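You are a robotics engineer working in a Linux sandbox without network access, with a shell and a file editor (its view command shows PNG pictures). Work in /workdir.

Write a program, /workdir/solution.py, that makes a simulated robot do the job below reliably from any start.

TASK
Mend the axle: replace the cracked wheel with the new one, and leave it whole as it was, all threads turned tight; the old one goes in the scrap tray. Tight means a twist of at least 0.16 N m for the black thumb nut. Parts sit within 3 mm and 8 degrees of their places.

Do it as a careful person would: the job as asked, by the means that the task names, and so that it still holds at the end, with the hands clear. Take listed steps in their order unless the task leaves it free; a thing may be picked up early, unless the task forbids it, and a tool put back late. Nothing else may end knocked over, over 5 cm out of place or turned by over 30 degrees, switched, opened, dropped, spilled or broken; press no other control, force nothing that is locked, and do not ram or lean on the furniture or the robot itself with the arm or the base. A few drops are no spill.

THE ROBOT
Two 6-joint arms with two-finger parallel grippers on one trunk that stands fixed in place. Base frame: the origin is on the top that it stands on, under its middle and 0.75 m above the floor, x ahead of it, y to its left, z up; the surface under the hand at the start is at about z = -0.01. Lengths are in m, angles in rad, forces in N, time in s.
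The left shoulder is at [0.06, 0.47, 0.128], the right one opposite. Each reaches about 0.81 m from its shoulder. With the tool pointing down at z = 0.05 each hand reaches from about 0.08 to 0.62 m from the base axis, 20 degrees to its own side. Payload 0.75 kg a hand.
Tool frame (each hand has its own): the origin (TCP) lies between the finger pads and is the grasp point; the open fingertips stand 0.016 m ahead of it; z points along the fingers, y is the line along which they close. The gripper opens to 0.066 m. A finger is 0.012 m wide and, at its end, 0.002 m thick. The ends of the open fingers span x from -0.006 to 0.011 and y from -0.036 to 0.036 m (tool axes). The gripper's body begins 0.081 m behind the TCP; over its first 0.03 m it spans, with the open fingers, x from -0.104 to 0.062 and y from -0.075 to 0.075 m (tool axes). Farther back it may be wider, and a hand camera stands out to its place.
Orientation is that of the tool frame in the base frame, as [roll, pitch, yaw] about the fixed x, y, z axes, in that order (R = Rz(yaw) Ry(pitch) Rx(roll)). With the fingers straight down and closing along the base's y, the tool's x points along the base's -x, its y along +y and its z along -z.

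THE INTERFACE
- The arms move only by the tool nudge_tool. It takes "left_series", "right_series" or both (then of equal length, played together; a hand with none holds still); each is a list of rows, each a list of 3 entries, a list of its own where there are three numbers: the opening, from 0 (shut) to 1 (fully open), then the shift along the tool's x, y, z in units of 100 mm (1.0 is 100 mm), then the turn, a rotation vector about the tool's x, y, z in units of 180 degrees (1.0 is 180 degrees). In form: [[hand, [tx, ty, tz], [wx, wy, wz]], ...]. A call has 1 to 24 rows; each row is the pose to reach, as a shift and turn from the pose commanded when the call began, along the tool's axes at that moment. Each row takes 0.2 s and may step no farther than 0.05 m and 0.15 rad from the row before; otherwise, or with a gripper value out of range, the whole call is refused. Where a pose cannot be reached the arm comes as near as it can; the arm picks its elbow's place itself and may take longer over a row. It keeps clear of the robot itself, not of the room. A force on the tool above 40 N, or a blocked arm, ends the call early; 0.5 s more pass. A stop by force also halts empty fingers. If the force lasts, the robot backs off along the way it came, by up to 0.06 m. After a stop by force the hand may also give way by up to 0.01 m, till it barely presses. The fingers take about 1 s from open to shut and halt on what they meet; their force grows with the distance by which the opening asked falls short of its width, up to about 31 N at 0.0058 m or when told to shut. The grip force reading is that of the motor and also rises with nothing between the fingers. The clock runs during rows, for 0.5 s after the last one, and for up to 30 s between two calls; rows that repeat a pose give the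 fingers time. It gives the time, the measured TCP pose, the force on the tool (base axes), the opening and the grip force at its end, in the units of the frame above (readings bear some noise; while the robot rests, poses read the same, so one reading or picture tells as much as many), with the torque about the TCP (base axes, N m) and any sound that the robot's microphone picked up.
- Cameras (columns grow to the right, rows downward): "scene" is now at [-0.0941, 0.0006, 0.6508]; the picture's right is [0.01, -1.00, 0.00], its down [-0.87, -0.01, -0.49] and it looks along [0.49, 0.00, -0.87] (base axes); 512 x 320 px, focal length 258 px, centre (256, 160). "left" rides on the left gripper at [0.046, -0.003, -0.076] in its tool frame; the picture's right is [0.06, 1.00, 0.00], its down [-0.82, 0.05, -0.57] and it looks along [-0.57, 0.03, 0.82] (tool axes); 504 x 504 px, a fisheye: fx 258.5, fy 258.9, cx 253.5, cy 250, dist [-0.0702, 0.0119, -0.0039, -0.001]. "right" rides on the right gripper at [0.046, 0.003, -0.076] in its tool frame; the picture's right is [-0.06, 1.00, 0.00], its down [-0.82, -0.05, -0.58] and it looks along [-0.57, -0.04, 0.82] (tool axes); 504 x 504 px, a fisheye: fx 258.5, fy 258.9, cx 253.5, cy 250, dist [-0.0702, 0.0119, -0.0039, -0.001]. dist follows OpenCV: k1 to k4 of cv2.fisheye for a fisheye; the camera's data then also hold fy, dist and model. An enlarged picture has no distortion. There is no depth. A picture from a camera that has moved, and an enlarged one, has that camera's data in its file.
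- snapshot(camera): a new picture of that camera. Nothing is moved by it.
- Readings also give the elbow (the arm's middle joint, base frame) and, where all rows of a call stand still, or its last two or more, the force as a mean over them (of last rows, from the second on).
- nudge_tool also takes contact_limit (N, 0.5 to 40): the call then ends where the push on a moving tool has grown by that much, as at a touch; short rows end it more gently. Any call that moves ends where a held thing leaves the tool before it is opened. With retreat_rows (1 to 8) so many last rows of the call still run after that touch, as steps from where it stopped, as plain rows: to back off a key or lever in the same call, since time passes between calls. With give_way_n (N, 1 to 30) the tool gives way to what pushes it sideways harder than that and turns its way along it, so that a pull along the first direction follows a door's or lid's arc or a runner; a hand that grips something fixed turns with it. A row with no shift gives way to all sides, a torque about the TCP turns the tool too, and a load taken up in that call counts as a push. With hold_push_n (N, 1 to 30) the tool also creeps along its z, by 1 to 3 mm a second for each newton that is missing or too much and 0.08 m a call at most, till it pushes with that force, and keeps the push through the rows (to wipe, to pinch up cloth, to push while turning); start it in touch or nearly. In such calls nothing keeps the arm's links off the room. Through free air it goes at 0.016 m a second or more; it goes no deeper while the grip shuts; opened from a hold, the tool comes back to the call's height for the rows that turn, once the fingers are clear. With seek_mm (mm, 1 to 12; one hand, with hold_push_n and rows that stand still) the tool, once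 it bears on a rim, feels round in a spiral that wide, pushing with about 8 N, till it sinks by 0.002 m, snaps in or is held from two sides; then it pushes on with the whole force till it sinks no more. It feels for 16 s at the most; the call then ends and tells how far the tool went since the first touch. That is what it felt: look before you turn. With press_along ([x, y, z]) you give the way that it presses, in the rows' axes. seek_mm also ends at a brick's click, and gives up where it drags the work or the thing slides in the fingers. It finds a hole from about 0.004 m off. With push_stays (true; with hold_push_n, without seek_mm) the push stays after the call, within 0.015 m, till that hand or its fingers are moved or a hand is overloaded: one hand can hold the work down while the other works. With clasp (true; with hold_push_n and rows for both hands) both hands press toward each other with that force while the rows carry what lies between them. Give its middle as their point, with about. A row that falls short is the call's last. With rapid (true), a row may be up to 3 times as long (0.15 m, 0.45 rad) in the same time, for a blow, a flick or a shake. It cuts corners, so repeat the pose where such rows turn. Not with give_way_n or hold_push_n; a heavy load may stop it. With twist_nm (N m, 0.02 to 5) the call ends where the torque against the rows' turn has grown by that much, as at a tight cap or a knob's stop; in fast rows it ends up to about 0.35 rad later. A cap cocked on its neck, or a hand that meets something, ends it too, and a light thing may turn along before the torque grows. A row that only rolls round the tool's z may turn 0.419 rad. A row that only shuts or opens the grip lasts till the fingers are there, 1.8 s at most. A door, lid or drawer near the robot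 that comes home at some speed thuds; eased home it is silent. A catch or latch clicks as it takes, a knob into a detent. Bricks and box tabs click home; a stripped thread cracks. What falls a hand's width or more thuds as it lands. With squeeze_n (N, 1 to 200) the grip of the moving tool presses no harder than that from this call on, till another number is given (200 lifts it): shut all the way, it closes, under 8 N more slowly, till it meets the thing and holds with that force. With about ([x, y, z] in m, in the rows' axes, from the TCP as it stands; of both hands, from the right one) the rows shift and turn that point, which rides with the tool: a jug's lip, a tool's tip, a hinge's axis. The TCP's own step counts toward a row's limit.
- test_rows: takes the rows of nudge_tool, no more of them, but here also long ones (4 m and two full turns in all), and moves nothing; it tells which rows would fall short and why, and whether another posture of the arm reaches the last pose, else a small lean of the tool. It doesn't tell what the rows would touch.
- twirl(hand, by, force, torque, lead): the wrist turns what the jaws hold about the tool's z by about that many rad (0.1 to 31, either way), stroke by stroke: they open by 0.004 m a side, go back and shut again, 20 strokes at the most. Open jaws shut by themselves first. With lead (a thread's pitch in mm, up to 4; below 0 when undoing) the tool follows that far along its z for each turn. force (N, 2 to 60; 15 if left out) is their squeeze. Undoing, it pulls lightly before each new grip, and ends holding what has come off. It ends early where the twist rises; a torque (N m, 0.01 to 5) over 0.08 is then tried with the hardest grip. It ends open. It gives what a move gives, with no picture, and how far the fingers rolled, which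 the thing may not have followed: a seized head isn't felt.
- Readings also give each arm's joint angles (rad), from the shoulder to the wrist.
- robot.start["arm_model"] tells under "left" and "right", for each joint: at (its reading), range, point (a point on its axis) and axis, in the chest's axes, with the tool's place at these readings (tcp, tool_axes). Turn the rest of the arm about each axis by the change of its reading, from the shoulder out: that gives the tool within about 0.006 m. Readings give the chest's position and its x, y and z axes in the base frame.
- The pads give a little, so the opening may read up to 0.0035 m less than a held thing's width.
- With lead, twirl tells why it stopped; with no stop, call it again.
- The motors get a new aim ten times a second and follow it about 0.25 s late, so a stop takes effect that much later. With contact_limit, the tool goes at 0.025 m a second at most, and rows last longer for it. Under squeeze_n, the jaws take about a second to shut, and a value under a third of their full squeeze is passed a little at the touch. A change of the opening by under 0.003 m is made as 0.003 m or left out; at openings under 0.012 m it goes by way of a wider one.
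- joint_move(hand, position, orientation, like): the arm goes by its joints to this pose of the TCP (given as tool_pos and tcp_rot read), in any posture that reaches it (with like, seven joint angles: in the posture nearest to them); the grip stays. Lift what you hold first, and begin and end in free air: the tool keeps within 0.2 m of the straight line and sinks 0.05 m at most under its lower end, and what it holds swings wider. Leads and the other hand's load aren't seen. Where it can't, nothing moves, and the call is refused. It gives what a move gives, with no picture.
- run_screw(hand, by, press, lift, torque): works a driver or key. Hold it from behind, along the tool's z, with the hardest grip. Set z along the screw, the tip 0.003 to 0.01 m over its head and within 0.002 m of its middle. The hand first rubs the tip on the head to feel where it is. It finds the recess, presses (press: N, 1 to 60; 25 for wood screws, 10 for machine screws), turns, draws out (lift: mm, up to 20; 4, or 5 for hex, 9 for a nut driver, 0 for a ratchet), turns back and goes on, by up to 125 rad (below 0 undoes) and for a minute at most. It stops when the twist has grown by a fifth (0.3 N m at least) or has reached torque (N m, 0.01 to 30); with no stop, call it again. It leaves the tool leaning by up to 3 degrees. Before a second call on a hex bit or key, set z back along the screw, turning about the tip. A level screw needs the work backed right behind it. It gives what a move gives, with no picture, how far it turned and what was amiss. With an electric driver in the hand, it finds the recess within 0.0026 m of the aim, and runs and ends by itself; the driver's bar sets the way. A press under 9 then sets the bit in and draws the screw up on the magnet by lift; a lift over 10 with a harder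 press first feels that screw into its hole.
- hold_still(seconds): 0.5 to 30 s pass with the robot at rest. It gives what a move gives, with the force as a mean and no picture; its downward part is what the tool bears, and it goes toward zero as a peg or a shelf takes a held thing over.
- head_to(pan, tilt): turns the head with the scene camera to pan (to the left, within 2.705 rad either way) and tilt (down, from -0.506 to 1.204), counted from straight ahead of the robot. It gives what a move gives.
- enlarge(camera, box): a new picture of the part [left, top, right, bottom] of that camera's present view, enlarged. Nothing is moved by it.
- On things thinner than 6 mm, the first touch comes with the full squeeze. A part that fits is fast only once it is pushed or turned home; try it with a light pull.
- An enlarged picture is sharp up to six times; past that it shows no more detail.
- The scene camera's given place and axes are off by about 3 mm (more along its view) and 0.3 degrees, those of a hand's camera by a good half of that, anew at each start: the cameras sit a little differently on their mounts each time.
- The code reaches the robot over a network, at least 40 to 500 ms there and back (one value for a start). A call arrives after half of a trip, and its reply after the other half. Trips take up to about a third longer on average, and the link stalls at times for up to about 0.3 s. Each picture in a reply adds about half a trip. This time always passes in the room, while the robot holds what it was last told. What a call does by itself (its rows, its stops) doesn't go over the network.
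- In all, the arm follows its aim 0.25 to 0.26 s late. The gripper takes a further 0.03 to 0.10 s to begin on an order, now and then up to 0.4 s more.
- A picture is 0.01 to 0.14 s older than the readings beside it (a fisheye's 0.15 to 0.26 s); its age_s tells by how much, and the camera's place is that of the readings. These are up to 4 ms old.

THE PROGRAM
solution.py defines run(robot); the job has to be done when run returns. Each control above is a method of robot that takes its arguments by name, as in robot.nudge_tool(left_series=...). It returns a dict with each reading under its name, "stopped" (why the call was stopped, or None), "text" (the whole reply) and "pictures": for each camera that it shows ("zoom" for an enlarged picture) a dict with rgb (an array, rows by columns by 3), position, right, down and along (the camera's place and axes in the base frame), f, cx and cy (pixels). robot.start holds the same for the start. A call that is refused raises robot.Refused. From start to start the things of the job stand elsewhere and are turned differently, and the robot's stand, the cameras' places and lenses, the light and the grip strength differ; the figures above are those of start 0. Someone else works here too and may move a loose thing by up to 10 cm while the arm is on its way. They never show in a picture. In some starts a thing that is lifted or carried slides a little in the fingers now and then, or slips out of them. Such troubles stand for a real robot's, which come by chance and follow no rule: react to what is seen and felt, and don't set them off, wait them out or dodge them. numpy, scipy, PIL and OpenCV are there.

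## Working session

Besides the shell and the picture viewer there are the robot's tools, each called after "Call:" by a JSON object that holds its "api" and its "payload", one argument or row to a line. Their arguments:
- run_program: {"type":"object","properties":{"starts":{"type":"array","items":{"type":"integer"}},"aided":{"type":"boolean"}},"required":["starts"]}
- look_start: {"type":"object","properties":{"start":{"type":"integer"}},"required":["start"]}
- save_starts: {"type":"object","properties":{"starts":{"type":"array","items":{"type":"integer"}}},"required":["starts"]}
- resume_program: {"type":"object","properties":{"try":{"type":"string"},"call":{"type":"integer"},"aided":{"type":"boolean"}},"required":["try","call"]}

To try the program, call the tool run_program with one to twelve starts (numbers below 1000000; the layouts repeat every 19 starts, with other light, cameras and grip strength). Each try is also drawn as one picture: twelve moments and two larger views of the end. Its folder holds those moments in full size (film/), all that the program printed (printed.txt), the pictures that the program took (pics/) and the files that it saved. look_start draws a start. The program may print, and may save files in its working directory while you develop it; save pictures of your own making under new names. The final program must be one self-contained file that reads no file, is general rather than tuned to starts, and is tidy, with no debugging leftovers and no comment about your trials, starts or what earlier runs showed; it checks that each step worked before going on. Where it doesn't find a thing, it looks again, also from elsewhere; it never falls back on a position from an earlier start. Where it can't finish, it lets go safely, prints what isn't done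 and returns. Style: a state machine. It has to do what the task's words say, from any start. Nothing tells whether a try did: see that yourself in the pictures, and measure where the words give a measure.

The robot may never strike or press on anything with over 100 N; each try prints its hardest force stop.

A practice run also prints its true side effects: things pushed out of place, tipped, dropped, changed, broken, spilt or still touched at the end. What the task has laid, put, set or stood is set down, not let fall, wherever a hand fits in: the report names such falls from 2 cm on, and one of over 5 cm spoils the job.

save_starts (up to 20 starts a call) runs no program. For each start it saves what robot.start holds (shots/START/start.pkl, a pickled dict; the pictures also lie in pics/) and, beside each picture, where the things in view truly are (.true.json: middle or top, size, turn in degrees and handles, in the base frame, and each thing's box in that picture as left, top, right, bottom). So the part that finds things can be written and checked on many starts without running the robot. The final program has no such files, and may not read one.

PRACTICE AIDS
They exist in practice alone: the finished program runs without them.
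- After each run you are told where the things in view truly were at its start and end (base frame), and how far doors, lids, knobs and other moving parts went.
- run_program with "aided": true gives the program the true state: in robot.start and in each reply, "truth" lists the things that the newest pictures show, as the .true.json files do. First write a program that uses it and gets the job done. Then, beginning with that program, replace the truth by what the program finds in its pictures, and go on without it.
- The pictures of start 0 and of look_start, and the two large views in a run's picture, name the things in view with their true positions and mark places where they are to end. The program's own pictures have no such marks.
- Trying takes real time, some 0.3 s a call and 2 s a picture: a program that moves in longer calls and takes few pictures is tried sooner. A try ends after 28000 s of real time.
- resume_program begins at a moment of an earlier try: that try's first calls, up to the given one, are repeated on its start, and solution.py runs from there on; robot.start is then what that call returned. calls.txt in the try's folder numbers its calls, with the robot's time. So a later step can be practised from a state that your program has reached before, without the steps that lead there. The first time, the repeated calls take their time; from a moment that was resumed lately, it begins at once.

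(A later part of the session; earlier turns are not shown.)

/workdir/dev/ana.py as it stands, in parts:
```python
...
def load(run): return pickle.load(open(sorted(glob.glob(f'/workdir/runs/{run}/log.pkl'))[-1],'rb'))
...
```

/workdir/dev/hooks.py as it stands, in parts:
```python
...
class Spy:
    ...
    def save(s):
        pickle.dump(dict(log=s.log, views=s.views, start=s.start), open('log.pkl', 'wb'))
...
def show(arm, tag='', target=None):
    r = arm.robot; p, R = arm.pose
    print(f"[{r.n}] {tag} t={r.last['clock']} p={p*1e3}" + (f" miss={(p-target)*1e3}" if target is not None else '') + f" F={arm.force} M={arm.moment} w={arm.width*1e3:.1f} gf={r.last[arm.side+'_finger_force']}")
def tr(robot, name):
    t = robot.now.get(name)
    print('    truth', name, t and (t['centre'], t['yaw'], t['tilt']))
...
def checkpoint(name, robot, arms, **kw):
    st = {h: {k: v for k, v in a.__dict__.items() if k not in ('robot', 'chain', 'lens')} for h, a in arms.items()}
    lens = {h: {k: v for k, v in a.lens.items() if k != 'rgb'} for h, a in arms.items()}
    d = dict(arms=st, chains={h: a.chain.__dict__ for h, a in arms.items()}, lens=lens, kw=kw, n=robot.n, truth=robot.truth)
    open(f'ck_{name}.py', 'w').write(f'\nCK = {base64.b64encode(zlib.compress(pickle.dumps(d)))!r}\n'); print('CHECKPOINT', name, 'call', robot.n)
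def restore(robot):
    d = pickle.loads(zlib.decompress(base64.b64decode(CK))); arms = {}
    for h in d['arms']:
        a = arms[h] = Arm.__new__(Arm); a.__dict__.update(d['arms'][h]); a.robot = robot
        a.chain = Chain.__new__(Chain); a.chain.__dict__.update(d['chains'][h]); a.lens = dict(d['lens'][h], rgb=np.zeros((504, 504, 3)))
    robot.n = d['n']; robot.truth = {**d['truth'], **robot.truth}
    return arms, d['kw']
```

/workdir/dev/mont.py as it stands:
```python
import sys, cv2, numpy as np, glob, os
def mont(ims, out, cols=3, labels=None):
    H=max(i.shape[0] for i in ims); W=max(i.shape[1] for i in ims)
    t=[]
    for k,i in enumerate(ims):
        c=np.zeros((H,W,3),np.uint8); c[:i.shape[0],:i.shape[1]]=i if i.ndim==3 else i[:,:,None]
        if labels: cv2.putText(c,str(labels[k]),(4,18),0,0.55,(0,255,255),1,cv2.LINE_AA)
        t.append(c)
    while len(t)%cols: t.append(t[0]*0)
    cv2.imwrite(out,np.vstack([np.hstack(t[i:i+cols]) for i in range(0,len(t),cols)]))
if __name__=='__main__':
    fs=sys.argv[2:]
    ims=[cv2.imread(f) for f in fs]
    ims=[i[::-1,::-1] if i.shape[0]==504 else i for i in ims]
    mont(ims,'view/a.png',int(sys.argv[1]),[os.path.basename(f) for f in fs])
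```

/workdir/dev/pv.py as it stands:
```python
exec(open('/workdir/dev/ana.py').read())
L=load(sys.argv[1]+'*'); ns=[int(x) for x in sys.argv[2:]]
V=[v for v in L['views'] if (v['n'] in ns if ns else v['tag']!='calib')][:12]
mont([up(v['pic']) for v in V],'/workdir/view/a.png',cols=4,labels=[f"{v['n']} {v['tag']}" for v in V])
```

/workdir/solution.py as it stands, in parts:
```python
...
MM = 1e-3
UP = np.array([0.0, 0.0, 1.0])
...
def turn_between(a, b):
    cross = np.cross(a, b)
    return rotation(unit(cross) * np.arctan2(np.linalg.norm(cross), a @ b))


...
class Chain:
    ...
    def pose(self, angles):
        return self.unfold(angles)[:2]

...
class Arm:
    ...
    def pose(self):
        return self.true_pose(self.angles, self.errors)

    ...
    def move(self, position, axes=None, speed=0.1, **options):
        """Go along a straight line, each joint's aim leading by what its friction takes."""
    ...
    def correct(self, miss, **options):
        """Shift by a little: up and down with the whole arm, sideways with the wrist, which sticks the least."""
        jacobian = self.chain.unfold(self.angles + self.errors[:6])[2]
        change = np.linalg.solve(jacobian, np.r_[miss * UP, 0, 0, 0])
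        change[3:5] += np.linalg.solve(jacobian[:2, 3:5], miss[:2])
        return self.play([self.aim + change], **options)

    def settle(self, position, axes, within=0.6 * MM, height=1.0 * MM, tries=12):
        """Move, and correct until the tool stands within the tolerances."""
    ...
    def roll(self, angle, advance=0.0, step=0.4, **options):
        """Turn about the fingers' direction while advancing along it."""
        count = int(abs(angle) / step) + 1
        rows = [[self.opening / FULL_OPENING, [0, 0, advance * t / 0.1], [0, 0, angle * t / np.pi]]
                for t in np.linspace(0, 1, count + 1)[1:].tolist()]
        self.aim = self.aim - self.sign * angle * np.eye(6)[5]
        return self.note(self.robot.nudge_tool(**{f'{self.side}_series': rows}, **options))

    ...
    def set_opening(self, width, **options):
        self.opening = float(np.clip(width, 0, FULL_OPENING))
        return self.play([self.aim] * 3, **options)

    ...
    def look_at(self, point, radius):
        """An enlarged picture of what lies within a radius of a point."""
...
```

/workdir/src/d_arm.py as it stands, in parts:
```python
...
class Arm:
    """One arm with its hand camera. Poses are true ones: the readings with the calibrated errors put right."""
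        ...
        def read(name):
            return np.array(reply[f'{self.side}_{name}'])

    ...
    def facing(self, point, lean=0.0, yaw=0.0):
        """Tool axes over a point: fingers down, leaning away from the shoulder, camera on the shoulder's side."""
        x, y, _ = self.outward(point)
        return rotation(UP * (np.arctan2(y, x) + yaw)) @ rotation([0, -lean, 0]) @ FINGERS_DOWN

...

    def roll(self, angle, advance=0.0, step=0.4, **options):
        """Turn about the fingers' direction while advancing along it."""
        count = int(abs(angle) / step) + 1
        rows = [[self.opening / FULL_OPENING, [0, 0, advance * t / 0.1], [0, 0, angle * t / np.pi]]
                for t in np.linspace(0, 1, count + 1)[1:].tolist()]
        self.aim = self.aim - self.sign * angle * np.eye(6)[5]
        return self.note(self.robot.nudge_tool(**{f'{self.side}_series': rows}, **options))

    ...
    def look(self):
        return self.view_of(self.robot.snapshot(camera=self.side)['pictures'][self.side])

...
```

Call:
{"api": "resume_program", "payload": {
  "try": "011_start13",
  "call": 69,
  "aided": true
}}

```text
start 13: the program ran to its end; ended at 206 s after 50 calls; force stops 0; side effects: rw nut is still touched; picture: runs/012_start13/film.png
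truly, at the start (base frame, m): new wheel middle [0.255, 0.277, 0.014], turned -38.0 degrees; red dust shield middle [0.28, -0.003, 0.1], turned -92.0 degrees; black thumb nut middle [0.28, -0.003, 0.122], turned -92.0 degrees; blue axle cap middle [0.28, -0.003, 0.142], turned -92.0 degrees; cracked wheel middle [0.28, -0.003, 0.074], turned -92.0 degrees; scrap tray top [0.297, -0.301, -0.003], turned -70.0 degrees; scrap tray middle [0.297, -0.301, 0.009], turned -70.0 degrees; wheel leaflet middle [0.618, 0.074, 0.126], turned -78.0 degrees
truly, at the end (base frame, m): new wheel middle [0.255, 0.277, 0.014], turned -38.0 degrees; red dust shield middle [0.28, -0.003, 0.1], turned -92.0 degrees; steel spacer middle [0.28, -0.003, 0.109], turned -92.0 degrees; black thumb nut middle [0.28, -0.003, 0.13], turned -147.0 degrees; blue axle cap middle [0.14, -0.143, 0.001], turned -80.0 degrees; cracked wheel middle [0.28, -0.003, 0.074], turned -92.0 degrees; scrap tray top [0.297, -0.301, -0.003], turned -70.0 degrees; scrap tray middle [0.297, -0.301, 0.009], turned -70.0 degrees; wheel leaflet middle [0.618, 0.074, 0.126], turned -78.0 degrees
32.9
     -2.692271579657716 [0.23 1.09]
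    truth black thumb nut ([0.28, -0.003, 0.126], 61.0, 0)
[95] back t=165.7 p=[273.32  -0.33 143.88] miss=[2.45 2.28 1.64] F=[2.7 6.  1.7] M=[ 0.   -0.01  0.05] w=42.4 gf=0.0
[98] settled t=168.2 p=[271.76  -3.16 141.42] miss=[ 0.9  -0.55 -0.82] F=[-3.1 -9.  -2.6] M=[ 0.04 -0.05 -0.07] w=42.4 gf=0.0
[99] shut t=169.8 p=[270.67  -2.17 141.52] miss=[-0.19  0.43 -0.72] F=[-0.9 -2.8  0.4] M=[-0.01  0.13 -0.05] w=30.8 gf=33.6
[100] turned t=173.3 p=[271.08  -2.67 142.03] miss=[ 0.21 -0.07 -1.29] F=[-0.2 -1.1  4.7] M=[-0.29 -0.21 -0.09] w=30.8 gf=32.4
     -2.693938605224923 [-0.13 -0.1 ]
    truth black thumb nut ([0.28, -0.003, 0.127], 8.0, 0)
[103] back t=178.4 p=[270.37  -1.88 142.03] miss=[-0.5   0.73 -1.28] F=[-1.8 -5.5 -1.9] M=[0.02 0.   0.08] w=41.8 gf=0.0
[103] settled t=178.4 p=[270.37  -1.88 142.03] miss=[-0.5   0.73 -1.28] F=[-1.8 -5.5 -1.9] M=[0.02 0.   0.08] w=41.8 gf=0.0
[104] shut t=180.0 p=[270.66  -0.49 142.22] miss=[-0.21  2.12 -1.1 ] F=[-0.8 -3.1 -0.3] M=[ 0.02  0.1  -0.01] w=30.0 gf=32.7
[105] turned t=183.5 p=[272.65  -1.77 142.71] miss=[ 1.79  0.83 -1.68] F=[-1.3 -2.5 -2.7] M=[-0.31 -0.2  -0.13] w=30.0 gf=32.6
     -2.6934632682090696 [-0.01  0.3 ]
    truth black thumb nut ([0.28, -0.003, 0.128], -43.0, 0)
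[108] back t=188.5 p=[271.44  -0.2  143.81] miss=[ 0.57  2.4  -0.58] F=[-0.5 -1.4  0.5] M=[-0.03 -0.04  0.07] w=42.1 gf=0.0
[109] settled t=189.3 p=[270.65  -2.29 143.53] miss=[-0.22  0.31 -0.86] F=[-0.9 -2.8 -0.3] M=[0.08 0.03 0.06] w=42.1 gf=0.1
[110] shut t=190.8 p=[270.65  -2.39 143.53] miss=[-0.21  0.21 -0.86] F=[0.4 0.9 0.7] M=[-0.01  0.27  0.06] w=30.0 gf=32.9
[111] turned t=194.2 p=[270.97  -2.51 144.74] miss=[ 0.1   0.1  -0.73] F=[0.8 1.  4. ] M=[-0.25 -0.13 -0.11] w=30.0 gf=32.8
     -2.6839649527964586 [-0.09 -0.23]
    truth black thumb nut ([0.28, -0.003, 0.129], -96.0, 0)
[114] back t=199.2 p=[269.76  -1.71 144.55] miss=[-1.11  0.89 -0.91] F=[1.1 1.5 1.1] M=[-0.02  0.04  0.08] w=42.1 gf=0.1
[116] settled t=201.1 p=[271.25  -2.83 146.54] miss=[ 0.38 -0.23  1.08] F=[-1.2 -4.6 -0.4] M=[-0.05  0.    0.03] w=42.1 gf=0.0
[117] shut t=202.7 p=[270.36  -1.41 144.03] miss=[-0.5   1.19 -1.43] F=[-1.6 -3.   0. ] M=[ 0.08 -0.03  0.  ] w=30.5 gf=33.2
[118] turned t=206.1 p=[271.75  -2.11 145.14] miss=[ 0.89  0.5  -1.4 ] F=[0.3 0.7 0.2] M=[-0.09  0.02 -0.05] w=30.5 gf=32.6
     -2.6945500180445934 [-0.08 -0.06]
    truth black thumb nut ([0.28, -0.003, 0.13], -147.0, 1)
CHECKPOINT nut2 call 119
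```

```bash
cd /workdir && cat > dev/e8.py <<'E'

def run(robot):
    robot = Spy(robot)
    try:
        arms, kw = restore(robot); axle = kw['axle']; a = arms['right']; robot.tag = 'work'
        z = kw['z']
        for i in range(26):
            a.set_opening(0.042); a.roll(2.7 - a.rolled); p = axle + z * UP
            R = turn_between(a.pose[1][:, 2], -UP) @ a.pose[1]
            a.settle(p, R, 1.2e-3, 1.5e-3)
            a.set_opening(0)
            a.roll(-5.4, -1.25e-3 * 5.4 / 6.28); z += 1.25e-3 * 5.4 / 6.28; show(a, f'turned {z:.4f}', axle + z * UP)
            z0 = a.pose[0][2]; a.correct(0.006 * UP); show(a, '   pulled', axle + z * UP)
            if i % 3 == 0: a.look_at(axle + 0.08 * UP, 0.03); tr(robot, 'black thumb nut')
            if a.pose[0][2] - z0 > 0.0025: break
            a.correct(-0.005 * UP)
        a.look_at(axle + 0.08 * UP, 0.03); tr(robot, 'black thumb nut')
        a.move(axle + 0.135 * UP); show(a); a.roll(-a.rolled); a.look_at(axle + 0.10 * UP, 0.04); tr(robot, 'black thumb nut')
        checkpoint('nut3', robot, arms, axle=axle, z=z)
    finally:
        robot.save()
E
cat src/[a-d]*.py dev/hooks.py runs/012*/ck_nut2.py dev/e8.py > solution.py; tail -2 runs/012*/calls.txt; head -20 runs/012*/printed.txt
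```

```text
118 206.1 s nudge_tool
119 206.2 s enlarge
[71] back t=121.9 p=[270.48  -2.95 139.29] miss=[-0.38 -0.35  1.35] F=[ 1.6  3.  -1.6] M=[ 0.03 -0.08  0.06] w=41.8 gf=0.1
[71] settled t=121.9 p=[270.48  -2.95 139.29] miss=[-0.38 -0.35  1.35] F=[ 1.6  3.  -1.6] M=[ 0.03 -0.08  0.06] w=41.8 gf=0.1
[72] shut t=123.3 p=[270.68  -3.15 139.28] miss=[-0.18 -0.55  1.34] F=[ 1.9  5.9 -0.7] M=[ 0.01 -0.01  0.06] w=30.8 gf=33.0
[73] turned t=126.8 p=[270.49  -3.17 140.47] miss=[-0.38 -0.57  1.46] F=[2.8 8.9 1.5] M=[-0.24 -0.13 -0.13] w=30.8 gf=33.5
     -2.6864427193528746 [-0.01  0.21]
    truth black thumb nut ([0.28, -0.003, 0.123], -144.0, 0)
[76] back t=131.8 p=[270.39  -4.17 140.37] miss=[-0.48 -1.57  1.35] F=[-0.7 -1.5 -2.5] M=[ 0.05 -0.01  0.04] w=41.8 gf=0.0
[78] settled t=133.5 p=[271.18  -2.17 139.86] miss=[0.31 0.44 0.84] F=[ 1.9  5.2 -0.4] M=[ 0.04 -0.03  0.1 ] w=41.8 gf=0.0
[79] shut t=134.9 p=[270.77  -1.97 139.86] miss=[-0.09  0.64  0.84] F=[4.4 8.6 2.2] M=[-0.05 -0.04  0.03] w=30.5 gf=33.1
[80] turned t=138.4 p=[271.46  -2.68 140.92] miss=[ 0.59 -0.07  0.83] F=[0.8 2.5 0.8] M=[-0.2  -0.03 -0.08] w=30.2 gf=32.8
     -2.6984632451839876 [0.08 0.9 ]
    truth black thumb nut ([0.28, -0.003, 0.124], 165.0, 0)
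[83] back t=143.5 p=[271.16  -3.28 140.83] miss=[ 0.29 -0.67  0.74] F=[ 1.6  3.  -0.3] M=[0.04 0.02 0.04] w=42.4 gf=0.0
[83] settled t=143.5 p=[271.16  -3.28 140.83] miss=[ 0.29 -0.67  0.74] F=[ 1.6  3.  -0.3] M=[0.04 0.02 0.04] w=42.4 gf=0.0
[84] shut t=145.1 p=[270.47  -3.98 140.84] miss=[-0.4  -1.38  0.75] F=[-3.3 -6.4 -1. ] M=[0.06 0.02 0.07] w=30.0 gf=33.5
[85] turned t=148.5 p=[269.87  -3.6  142.04] miss=[-0.99 -1.    0.87] F=[-0.3 -0.5  0.3] M=[-0.12  0.03 -0.1 ] w=30.0 gf=33.1
     -2.6889561601437424 [-0.07  0.46]
    truth black thumb nut ([0.28, -0.003, 0.125], 113.0, 0)
[88] back t=153.6 p=[269.87  -4.1  141.84] miss=[-1.   -1.5   0.68] F=[ 0.3 -2.9 -1.8] M=[0.02 0.02 0.06] w=41.8 gf=0.1
[90] settled t=155.4 p=[271.15  -1.71 142.41] miss=[0.28 0.89 1.24] F=[0.3 1.7 0. ] M=[-0.04  0.07  0.08] w=41.8 gf=0.0
```

Call:
{"api": "resume_program", "payload": {
  "try": "012_start13",
  "call": 119,
  "aided": true
}}

```text
start 13: the program ran to its end; ended at 222 s after 11 calls; force stops 0; side effects: rw nut is still touched; picture: runs/013_start13/film.png
truly, at the start (base frame, m): new wheel middle [0.255, 0.277, 0.014], turned -38.0 degrees; red dust shield middle [0.28, -0.003, 0.1], turned -92.0 degrees; black thumb nut middle [0.28, -0.003, 0.122], turned -92.0 degrees; blue axle cap middle [0.28, -0.003, 0.142], turned -92.0 degrees; cracked wheel middle [0.28, -0.003, 0.074], turned -92.0 degrees; scrap tray top [0.297, -0.301, -0.003], turned -70.0 degrees; scrap tray middle [0.297, -0.301, 0.009], turned -70.0 degrees; wheel leaflet middle [0.618, 0.074, 0.126], turned -78.0 degrees
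truly, at the end (base frame, m): new wheel middle [0.255, 0.277, 0.014], turned -38.0 degrees; red dust shield middle [0.28, -0.003, 0.1], turned -92.0 degrees; steel spacer middle [0.28, -0.003, 0.109], turned -92.0 degrees; black thumb nut middle [0.281, -0.001, 0.177], turned 8.0 degrees; blue axle cap middle [0.14, -0.143, 0.001], turned -80.0 degrees; cracked wheel middle [0.28, -0.003, 0.074], turned -92.0 degrees; scrap tray top [0.297, -0.301, -0.003], turned -70.0 degrees; scrap tray middle [0.297, -0.301, 0.009], turned -70.0 degrees; wheel leaflet middle [0.618, 0.074, 0.126], turned -78.0 degrees
[124] turned 0.0877 t=217.1 p=[271.34  -2.64 147.54] miss=[ 0.47 -0.03 -0.07] F=[-1.1 -3.7  0. ] M=[ 0.04 -0.08 -0.07] w=30.5 gf=33.3
[125]    pulled t=217.9 p=[271.21  -2.79 151.55] miss=[ 0.35 -0.18  3.94] F=[-2.4 -7.4 -4.5] M=[ 0.11 -0.12 -0.09] w=30.5 gf=33.5
    truth black thumb nut ([0.28, -0.003, 0.135], 162.0, 1)
    truth black thumb nut ([0.28, -0.003, 0.135], 162.0, 1)
[128]  t=219.5 p=[270.69  -3.44 193.79] F=[ -4.9 -10.1  -3.2] M=[ 0.04 -0.06 -0.06] w=30.5 gf=32.4
    truth black thumb nut ([0.281, -0.001, 0.177], 8.0, 2)
CHECKPOINT nut3 call 130
```

```bash
cd /workdir && python - <<'E'
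p='src/d_arm.py'; s=open(p).read()
s=s.replace('''    def roll(''','''    def lower(self, position, step=2 * MM, push=5.0):
        """Step down to a position, keeping over it; False where something bears the tool before it is there."""
        least = max(self.force[2], 2.0)
        for _ in range(int((self.pose[0] - position)[2] / step) + 15):
            miss = position - self.pose[0]
            if miss[2] > -0.5 * MM:
                return True
            if self.force[2] > least + push:
                break
            self.correct(np.r_[0.7 * miss[:2], np.clip(miss[2], -step, -1.2 * MM)])
        return False

    def roll(''')
open(p,'w').write(s)
E
cat >> dev/hooks.py <<'E'
def verbose(on=True):
    def correct(self, miss, **kw):
        r = _correct(self, miss, **kw); show(self, f'   c {miss*1e3}'); return r
    Arm.correct = correct if on else _correct
_correct = Arm.correct
E
cat > dev/e8.py <<'E'

def run(robot):
    robot = Spy(robot)
    try:
        arms, kw = restore(robot); axle = kw['axle']; a = arms['right']; table = axle[2] - 0.06; R = a.facing(axle)
        spots = {'cap': np.array([0.132, -0.141, table])}
        def park(name, xy, w):
            spot = spots[name] = np.r_[xy, table]; Rs = a.facing(spot)
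            a.move(spot + 0.195 * UP, Rs); robot.tag = name + ' held'; a.look_at(a.pose[0] - 0.01 * UP, 0.03); a.move(spot + 0.03 * UP, Rs)
            print(a.lower(spot + 0.010 * UP)); show(a, 'down', spot)
            a.correct(0.002 * UP); show(a, 'relieved', spot)
            a.set_opening(w); show(a, 'open', spot); a.move(spot + 0.06 * UP, Rs); a.set_opening(0.066); robot.tag = name + ' lies'; a.look_at(spot, 0.03)
            a.move(spot + 0.195 * UP, Rs); a.settle(axle + 0.125 * UP, R, 2e-3, 3e-3); robot.tag = 'after ' + name; a.look_at(axle + 0.07 * UP, 0.05)
        park('nut', (0.14, -0.21), 0.045)
        for name, h, xy, w in (('spacer', 0.0535, (0.07, -0.18), 0.035), ('shield', 0.042, (0.08, -0.26), 0.055)):
            a.set_opening(w); p = axle + (h + 0.016) * UP - R[:, 0] * 0.003; a.settle(p, R); show(a, 'at ' + name, p)
            a.set_opening(0); show(a, 'shut', p); robot.tag = name + ' grip'; a.look_at(a.pose[0] - 0.01 * UP, 0.03)
            for k in (0.01, 0.025, 0.04, 0.07):
                a.move(p + k * UP, R, speed=0.03); show(a, 'lift', p + k * UP)
            park(name, xy, w)
        checkpoint('wheel', robot, arms, axle=axle, spots=spots)
        R = a.facing(axle, 0.3); grip = np.array([0.005, 0, 0.0155]); a.set_opening(0.048)
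        a.settle(axle + 0.11 * UP - R @ grip, R, 2e-3, 3e-3); robot.tag = 'wheel'; a.look_at(axle + 0.04 * UP, 0.07)
        p = axle + 0.027 * UP - R @ grip; a.settle(p, R); show(a, 'at wheel', p); a.set_opening(0); show(a, 'shut', p); a.look()
        for k in (0.01, 0.025, 0.04, 0.06, 0.08, 0.1, 0.12):
            a.move(p + k * UP, R, speed=0.03); show(a, 'lift', p + k * UP)
            if k > 0.09: a.look(); a.look_at(axle + 0.09 * UP, 0.04); tr(robot, 'cracked wheel')
        checkpoint('wheel2', robot, arms, axle=axle, spots=spots)
    finally:
        robot.save()
E
cat src/[a-d]*.py dev/hooks.py runs/013*/ck_nut3.py dev/e8.py > solution.py
```

```text
(no output)
```

Call:
{"api": "resume_program", "payload": {
  "try": "013_start13",
  "call": 130,
  "aided": true
}}

```text
start 13: the program ran to its end; ended at 354 s after 119 calls; force stops 0; side effects: rw worn is still touched; picture: runs/014_start13/film.png
truly, at the start (base frame, m): new wheel middle [0.255, 0.277, 0.014], turned -38.0 degrees; red dust shield middle [0.28, -0.003, 0.1], turned -92.0 degrees; black thumb nut middle [0.28, -0.003, 0.122], turned -92.0 degrees; blue axle cap middle [0.28, -0.003, 0.142], turned -92.0 degrees; cracked wheel middle [0.28, -0.003, 0.074], turned -92.0 degrees; scrap tray top [0.297, -0.301, -0.003], turned -70.0 degrees; scrap tray middle [0.297, -0.301, 0.009], turned -70.0 degrees; wheel leaflet middle [0.618, 0.074, 0.126], turned -78.0 degrees
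truly, at the end (base frame, m): new wheel middle [0.255, 0.277, 0.014], turned -38.0 degrees; red dust shield middle [0.087, -0.264, -0.002], turned -76.0 degrees; steel spacer middle [0.078, -0.185, -0.002], turned -70.0 degrees; black thumb nut middle [0.149, -0.21, 0.0], turned 19.0 degrees; blue axle cap middle [0.14, -0.143, 0.001], turned -80.0 degrees; cracked wheel middle [0.283, 0.0, 0.199], turned -92.0 degrees; scrap tray top [0.297, -0.301, -0.003], turned -69.0 degrees; wheel leaflet middle [0.618, 0.074, 0.126], turned -78.0 degrees; scrap tray middle [0.297, -0.301, 0.009], turned -69.0 degrees

  <229 nudge_tool>  hardest press of base, trunk or arm so far: 42 N | stops so far: 1
CHECKPOINT wheel call 230
  <231 nudge_tool>  hardest press of base, trunk or arm so far: 42 N | stops so far: 1
  <232 nudge_tool>  hardest press of base, trunk or arm so far: 42 N | stops so far: 1
  <233 nudge_tool>  hardest press of base, trunk or arm so far: 42 N | stops so far: 1
  <235 nudge_tool>  hardest press of base, trunk or arm so far: 42 N | stops so far: 1
  <236 nudge_tool>  hardest press of base, trunk or arm so far: 42 N | stops so far: 1
[236] at wheel t=341.8 p=[270.87  -2.57 104.15] miss=[-0.07 -0.15  0.93] F=[0.1 0.9 2.2] M=[-0.14  0.04  0.  ] w=48.1 gf=0.0
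  <237 nudge_tool>  hardest press of base, trunk or arm so far: 42 N | stops so far: 1
[237] shut t=343.4 p=[271.19  -2.77 103.46] miss=[ 0.24 -0.34  0.24] F=[-1.1  0.2  2.9] M=[-0.02  0.01  0.09] w=31.3 gf=32.9
  <239 nudge_tool>  hardest press of base, trunk or arm so far: 42 N | stops so far: 1
[239] lift t=344.7 p=[270.47  -3.03 106.81] miss=[-0.48 -0.6  -6.41] F=[ 0.   1.6 -6.5] M=[ 0.16 -0.09 -0.01] w=31.3 gf=32.9
  <240 nudge_tool>  hardest press of base, trunk or arm so far: 42 N | stops so far: 1
[240] lift t=346.1 p=[270.43  -3.1  120.34] miss=[-0.51 -0.67 -7.88] F=[-0.9  1.8 -6.1] M=[ 0.22 -0.08 -0.02] w=31.3 gf=33.4
  <241 nudge_tool>  hardest press of base, trunk or arm so far: 42 N | stops so far: 1
[241] lift t=347.5 p=[270.28  -3.88 141.01] miss=[-0.67 -1.45 -2.21] F=[ 0.2  2.5 -6.1] M=[ 0.05 -0.02 -0.06] w=31.3 gf=33.3
  <242 nudge_tool>  hardest press of base, trunk or arm so far: 42 N | stops so far: 1
[242] lift t=349.0 p=[270.53  -3.97 162.8 ] miss=[-0.42 -1.54 -0.42] F=[-0.5  1.1 -5.2] M=[0.03 0.07 0.08] w=31.3 gf=32.7
  <243 nudge_tool>  hardest press of base, trunk or arm so far: 42 N | stops so far: 1
[243] lift t=350.4 p=[270.27  -3.52 182.38] miss=[-0.67 -1.09 -0.84] F=[-0.8 -0.8 -6.1] M=[ 0.02 -0.05  0.08] w=31.3 gf=32.8
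  <244 nudge_tool>  hardest press of base, trunk or arm so far: 42 N | stops so far: 1
[244] lift t=351.9 p=[271.21  -2.02 206.32] miss=[0.26 0.41 3.1 ] F=[ 0.  -0.4 -6.3] M=[ 0.07 -0.01  0.05] w=31.3 gf=33.2
    truth cracked wheel ([0.282, 0.0, 0.177], -92.0, 2)
  <247 nudge_tool>  hardest press of base, trunk or arm so far: 42 N | stops so far: 1
[247] lift t=353.6 p=[271.97  -2.19 228.1 ] miss=[1.02 0.23 4.87] F=[-3.5 -6.5 -5.4] M=[ 0.06 -0.02  0.07] w=31.3 gf=33.2
    truth cracked wheel ([0.283, 0.0, 0.199], -92.0, 2)
CHECKPOINT wheel2 call 249
```

```bash
cd /workdir && head -12 runs/014*/printed.txt; sed -i 's/\[:12\]/[:20]/; s/cols=4/cols=4 if len(V)<13 else 5/' dev/pv.py; python dev/pv.py 014
```

```text
False
[142] down t=235.1 p=[ 140.4  -209.83   13.06] miss=[ 0.4   0.17 13.12] F=[ 0.7 -0.6  8.1] M=[-0.18  0.09  0.1 ] w=30.5 gf=33.2
[143] relieved t=235.9 p=[ 140.4  -209.83   13.06] miss=[ 0.4   0.17 13.12] F=[0.5 1.3 4.3] M=[-0.02  0.02  0.07] w=30.5 gf=33.2
[144] open t=237.3 p=[ 138.56 -211.01   13.08] miss=[-1.44 -1.01 13.14] F=[-1.  -0.2  3.6] M=[-0.11  0.1   0.04] w=44.8 gf=0.6
[162] at spacer t=257.0 p=[271.94   0.01 130.32] miss=[-0.16 -0.12  0.88] F=[-2.6 -6.5 -3.3] M=[0.07 0.05 0.01] w=34.6 gf=0.1
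[163] shut t=258.6 p=[272.64  -0.29 130.42] miss=[ 0.54 -0.42  0.98] F=[-1.1 -4.  -0.2] M=[-0.05  0.03  0.01] w=17.5 gf=33.2
[165] lift t=259.8 p=[272.6   -0.17 136.83] miss=[ 0.5  -0.3  -2.61] F=[-1.7 -4.3 -2.7] M=[ 0.08  0.   -0.04] w=17.5 gf=32.8
[166] lift t=261.0 p=[272.22   0.09 153.11] miss=[ 0.12 -0.04 -1.33] F=[-1.5 -2.5 -3.2] M=[ 0.05  0.05 -0.05] w=17.5 gf=33.4
[167] lift t=262.3 p=[272.51   0.14 170.76] miss=[0.41 0.01 1.32] F=[-1.1 -2.5 -3.4] M=[0.04 0.   0.02] w=17.5 gf=33.2
[168] lift t=263.9 p=[271.13  -1.01 203.7 ] miss=[-0.97 -1.14  4.26] F=[ -3.9 -10.4  -4.2] M=[ 0.01 -0.04  0.02] w=17.5 gf=32.6
False
[179] down t=276.6 p=[  70.   -180.51   15.38] miss=[-0.   -0.51 15.44] F=[-0.9 -0.9  7.4] M=[-0.07  0.15  0.05] w=17.5 gf=32.9
```

View /workdir/view/a.png

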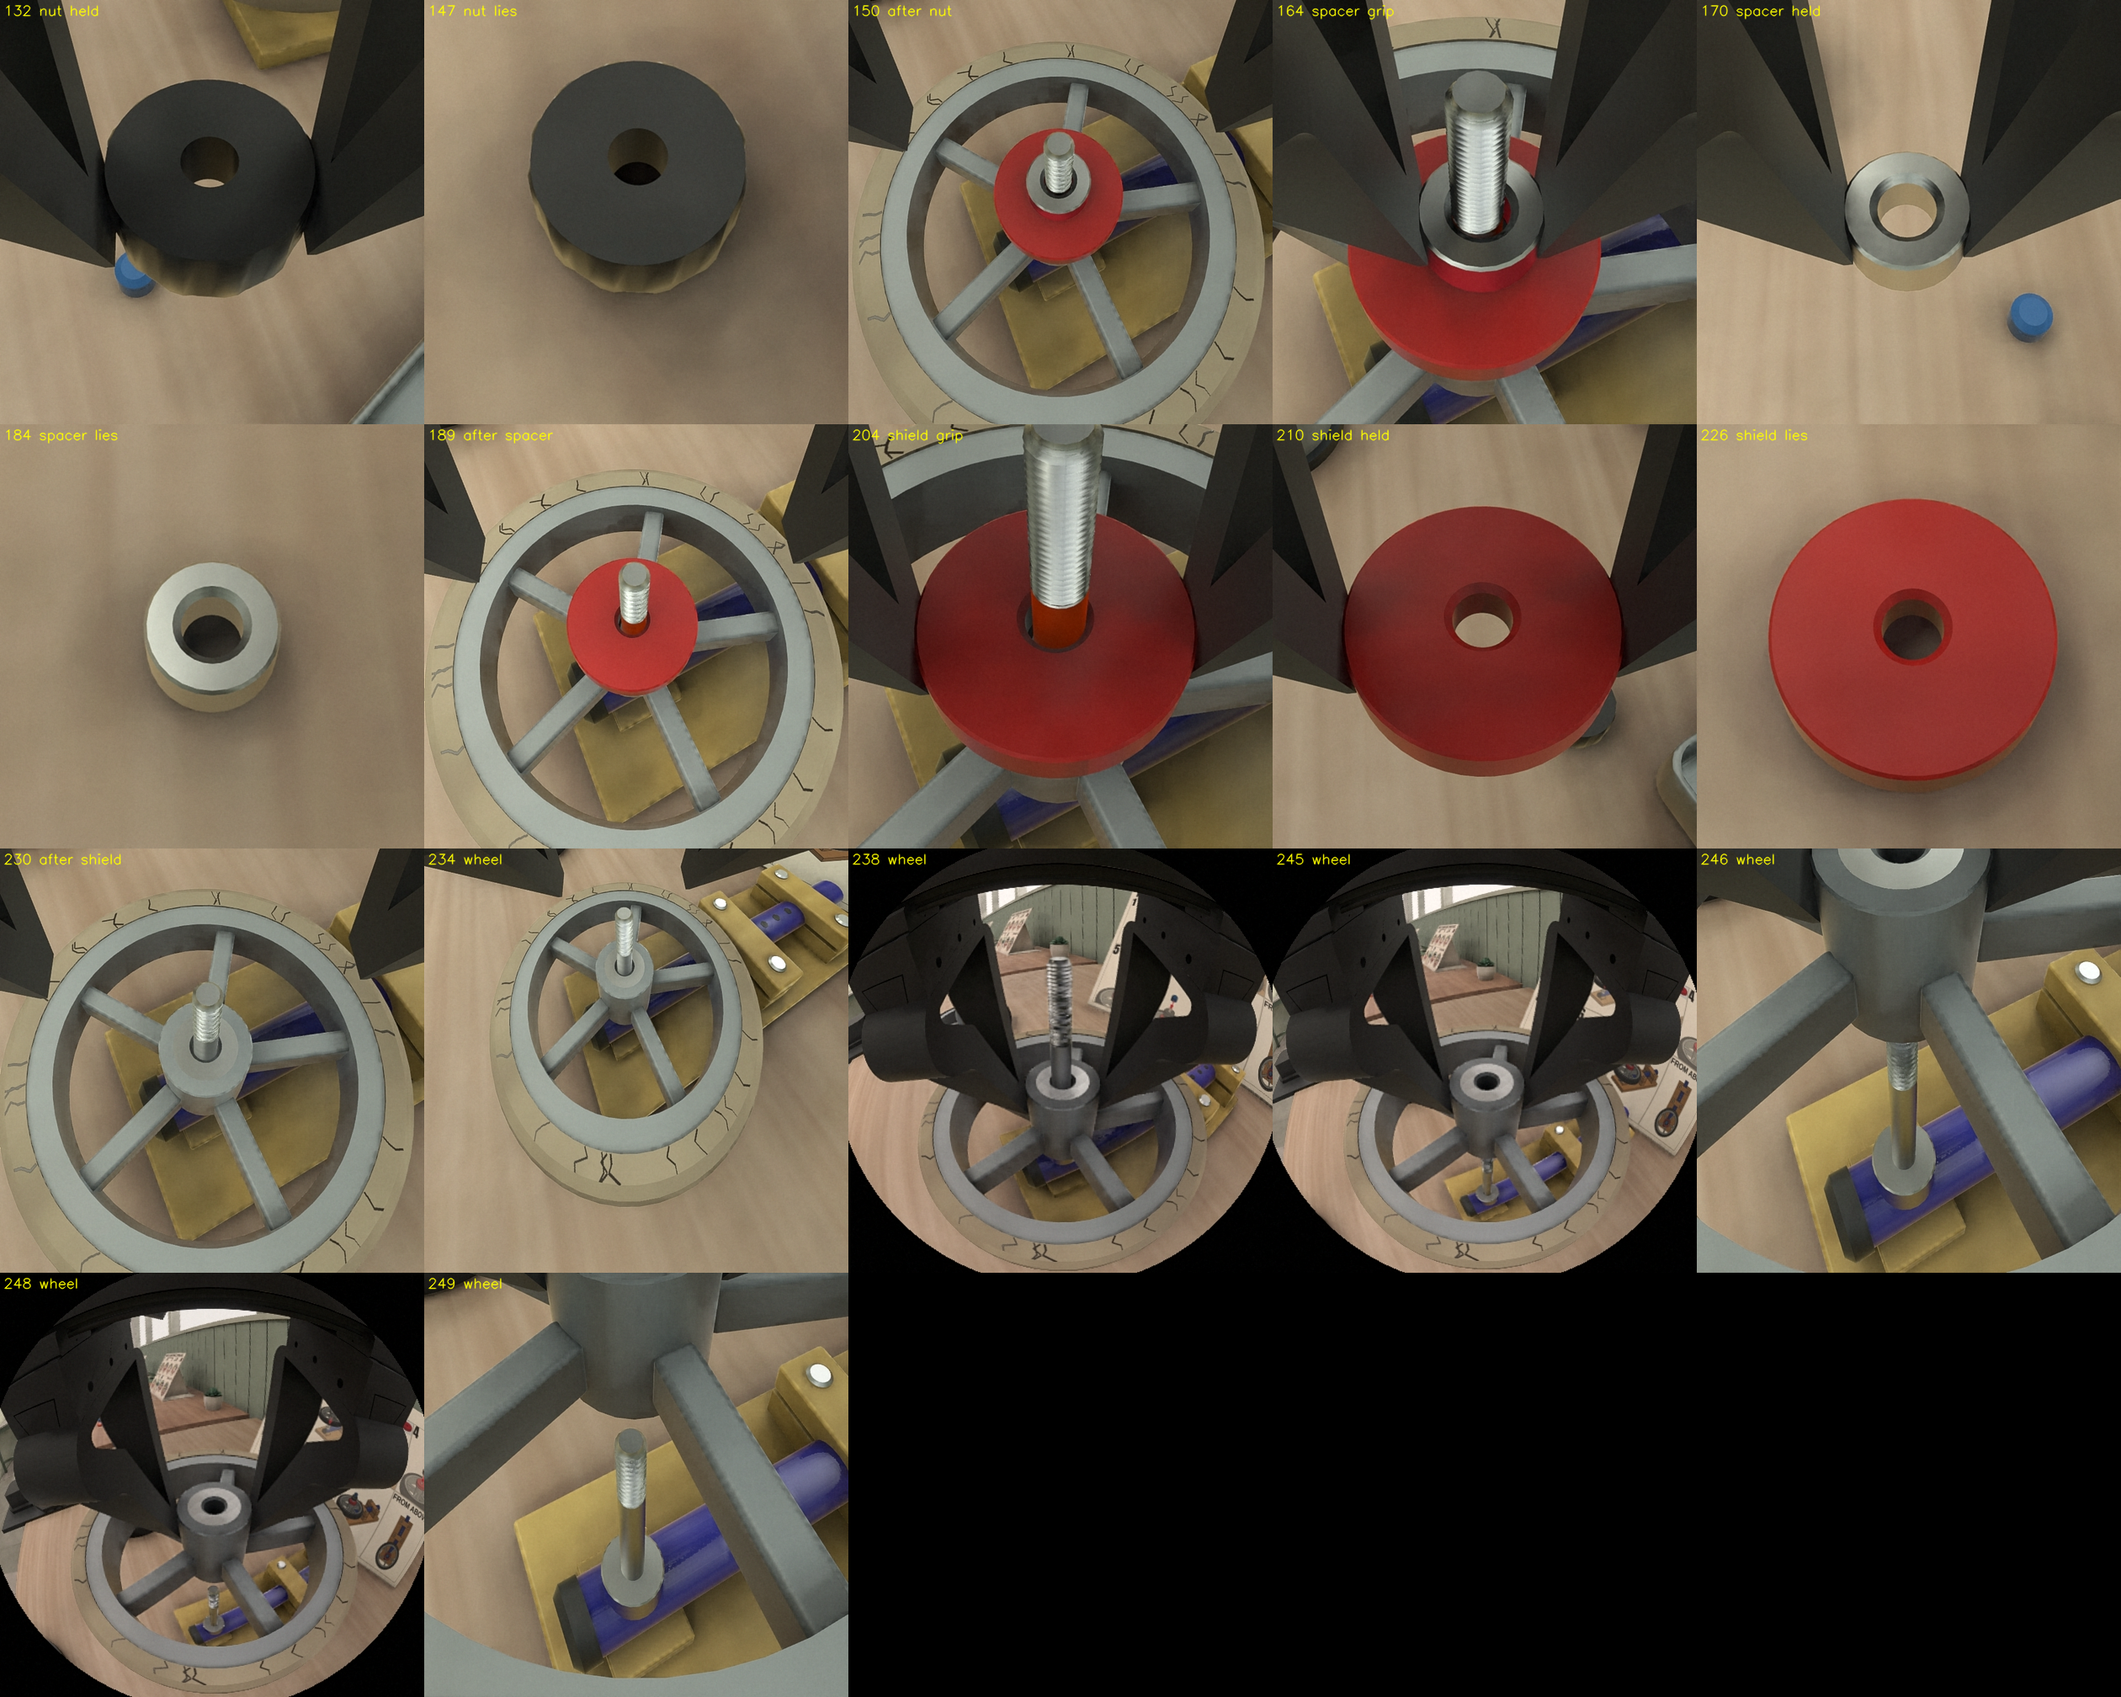

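```bash
cd /workdir && grep -n -m3 -B6 hardest runs/014*/printed.txt | cut -c1-260; cat > /tmp/a.py <<'E'
exec(open('dev/ana.py').read())
L=load('014*')
for n,name,kw,r in L['log']:
    if 208<=n<=226 and 'clock' in r: print(n,np.array(r['right_tool_pos'])*1e3,r['right_joint angles'],r['right_ft_force'],r['right_elbow'],r['stopped'])
print(load('011*')['start']['arm_model']['right']['range'])
E
python /tmp/a.py
```

```text
15-[202] at shield t=301.3 p=[272.03  -0.43 117.28] miss=[-0.07 -0.56 -0.66] F=[ 1.   3.8 -1. ] M=[ 0.   -0.08  0.04] w=54.5 gf=0.0
16-[203] shut t=302.7 p=[270.93  -0.64 117.49] miss=[-1.17 -0.77 -0.45] F=[ 1.2  0.9 -0.3] M=[ 0.11 -0.07  0.02] w=40.2 gf=32.5
17-[205] lift t=303.9 p=[271.28  -1.44 125.91] miss=[-0.82 -1.57 -2.03] F=[ 0.  -3.  -3.2] M=[ 0.07 -0.03  0.05] w=40.2 gf=32.6
18-[206] lift t=305.1 p=[271.3   -0.68 141.99] miss=[-0.8  -0.81 -0.95] F=[ 1.2 -0.4 -2.6] M=[0.04 0.05 0.06] w=40.2 gf=33.1
19-[207] lift t=306.4 p=[271.41  -0.38 156.45] miss=[-0.69 -0.52 -1.49] F=[ 0.5 -0.5 -3.6] M=[ 0.01 -0.04  0.01] w=40.2 gf=33.8
20-[208] lift t=308.2 p=[270.76   0.26 198.01] miss=[-1.34  0.13 10.07] F=[ -5.  -11.4  -4.8] M=[ 0.05 -0.07 -0.05] w=40.2 gf=33.1
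21:  <209 nudge_tool> stopped in row 17 (right hand): the arm was blocked (upper arm on something outside); the commanded pose is now the measured one the right upper arm leant on something, up to 42 N | hardest press of base, trunk or arm so far: 42 N | stops
22:  <211 nudge_tool>  hardest press of base, trunk or arm so far: 42 N | stops so far: 1
23:  <212 nudge_tool>  hardest press of base, trunk or arm so far: 42 N | stops so far: 1
208 [276.9   5.8 189.4] [1.145, 0.616, 0.0, 0.787, -0.005, 1.712, -0.038] [-5.0, -11.4, -4.8] [0.152, -0.2679, 0.3388] None
209 [  89.4 -248.   190.5] [1.45, -0.459, 0.0, 2.142, -0.012, 1.433, -0.054] [0.5, -0.7, -1.8] [0.05, -0.549, 0.4231] stopped in row 17 (right hand): the arm was blocked (upper arm on something outside); the commanded pose is now the measured one
211 [  84. -247.   29.] [1.468, -0.195, 0.0, 2.517, -0.007, 0.796, -0.042] [0.1, 0.4, 2.1] [0.0599, -0.4701, 0.4339] None
212 [  81.8 -254.1   25.7] [1.47, -0.188, 0.0, 2.527, 0.0, 0.808, -0.04] [-0.3, -0.1, 1.0] [0.0601, -0.4681, 0.434] None
213 [  81.5 -254.7   24.4] [1.47, -0.182, 0.0, 2.527, 0.002, 0.808, -0.044] [-0.4, -0.5, 2.4] [0.0601, -0.466, 0.4339] None
214 [  82.8 -253.2   22.9] [1.47, -0.176, 0.0, 2.529, -0.005, 0.794, -0.044] [0.9, 0.8, 2.1] [0.0611, -0.4639, 0.4339] None
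215 [  82.4 -254.8   21.2] [1.471, -0.176, 0.0, 2.534, -0.005, 0.791, -0.04] [0.5, 1.1, 2.5] [0.0611, -0.4639, 0.4339] None
216 [  82.6 -254.3   19.2] [1.471, -0.168, 0.0, 2.536, -0.005, 0.778, -0.04] [1.2, 0.6, 2.6] [0.061, -0.4609, 0.434] None
217 [  80.9 -254.9   17.8] [1.471, -0.161, 0.0, 2.538, 0.005, 0.778, -0.042] [0.1, 1.4, 2.0] [0.0611, -0.4591, 0.434] None
218 [  81.6 -254.4   15.2] [1.475, -0.15, 0.0, 2.538, -0.005, 0.768, -0.038] [1.3, 1.2, 2.5] [0.0612, -0.4559, 0.4339] None
219 [  81.6 -254.3   13.9] [1.475, -0.147, 0.0, 2.539, -0.007, 0.761, -0.038] [1.2, 0.8, 2.2] [0.0609, -0.4549, 0.434] None
220 [  81.7 -255.4   11.6] [1.475, -0.141, 0.0, 2.546, -0.007, 0.75, -0.038] [-0.5, 0.1, 2.8] [0.062, -0.4529, 0.4328] None
221 [  82.2 -255.2    9.4] [1.475, -0.136, 0.0, 2.55, -0.01, 0.737, -0.038] [0.6, 1.9, 7.7] [0.0621, -0.452, 0.433] None
222 [  82.2 -255.2    9.4] [1.475, -0.136, 0.0, 2.552, -0.01, 0.737, -0.038] [-1.0, 4.0, 0.1] [0.0621, -0.452, 0.433] None
223 [  81.9 -256.7    9.5] [1.475, -0.136, 0.0, 2.552, -0.01, 0.745, -0.044] [-1.1, 0.7, 0.4] [0.0621, -0.452, 0.433] None
224 [  81.7 -260.3   53.6] [1.473, -0.291, 0.0, 2.503, -0.007, 0.934, -0.044] [-1.1, -1.1, -3.3] [0.0569, -0.4989, 0.4321] None
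225 [  81.8 -260.4   54.1] [1.473, -0.291, 0.0, 2.501, -0.007, 0.937, -0.042] [-0.2, -0.2, -4.4] [0.0569, -0.4989, 0.4321] None
[[-3.05433, 3.05433], [-1.81514, 1.22173], [0.0, 0.0], [0.03491, 3.10669], [-3.05433, 3.05433], [-1.8326, 2.19911], [-3.05433, 3.05433]]
```

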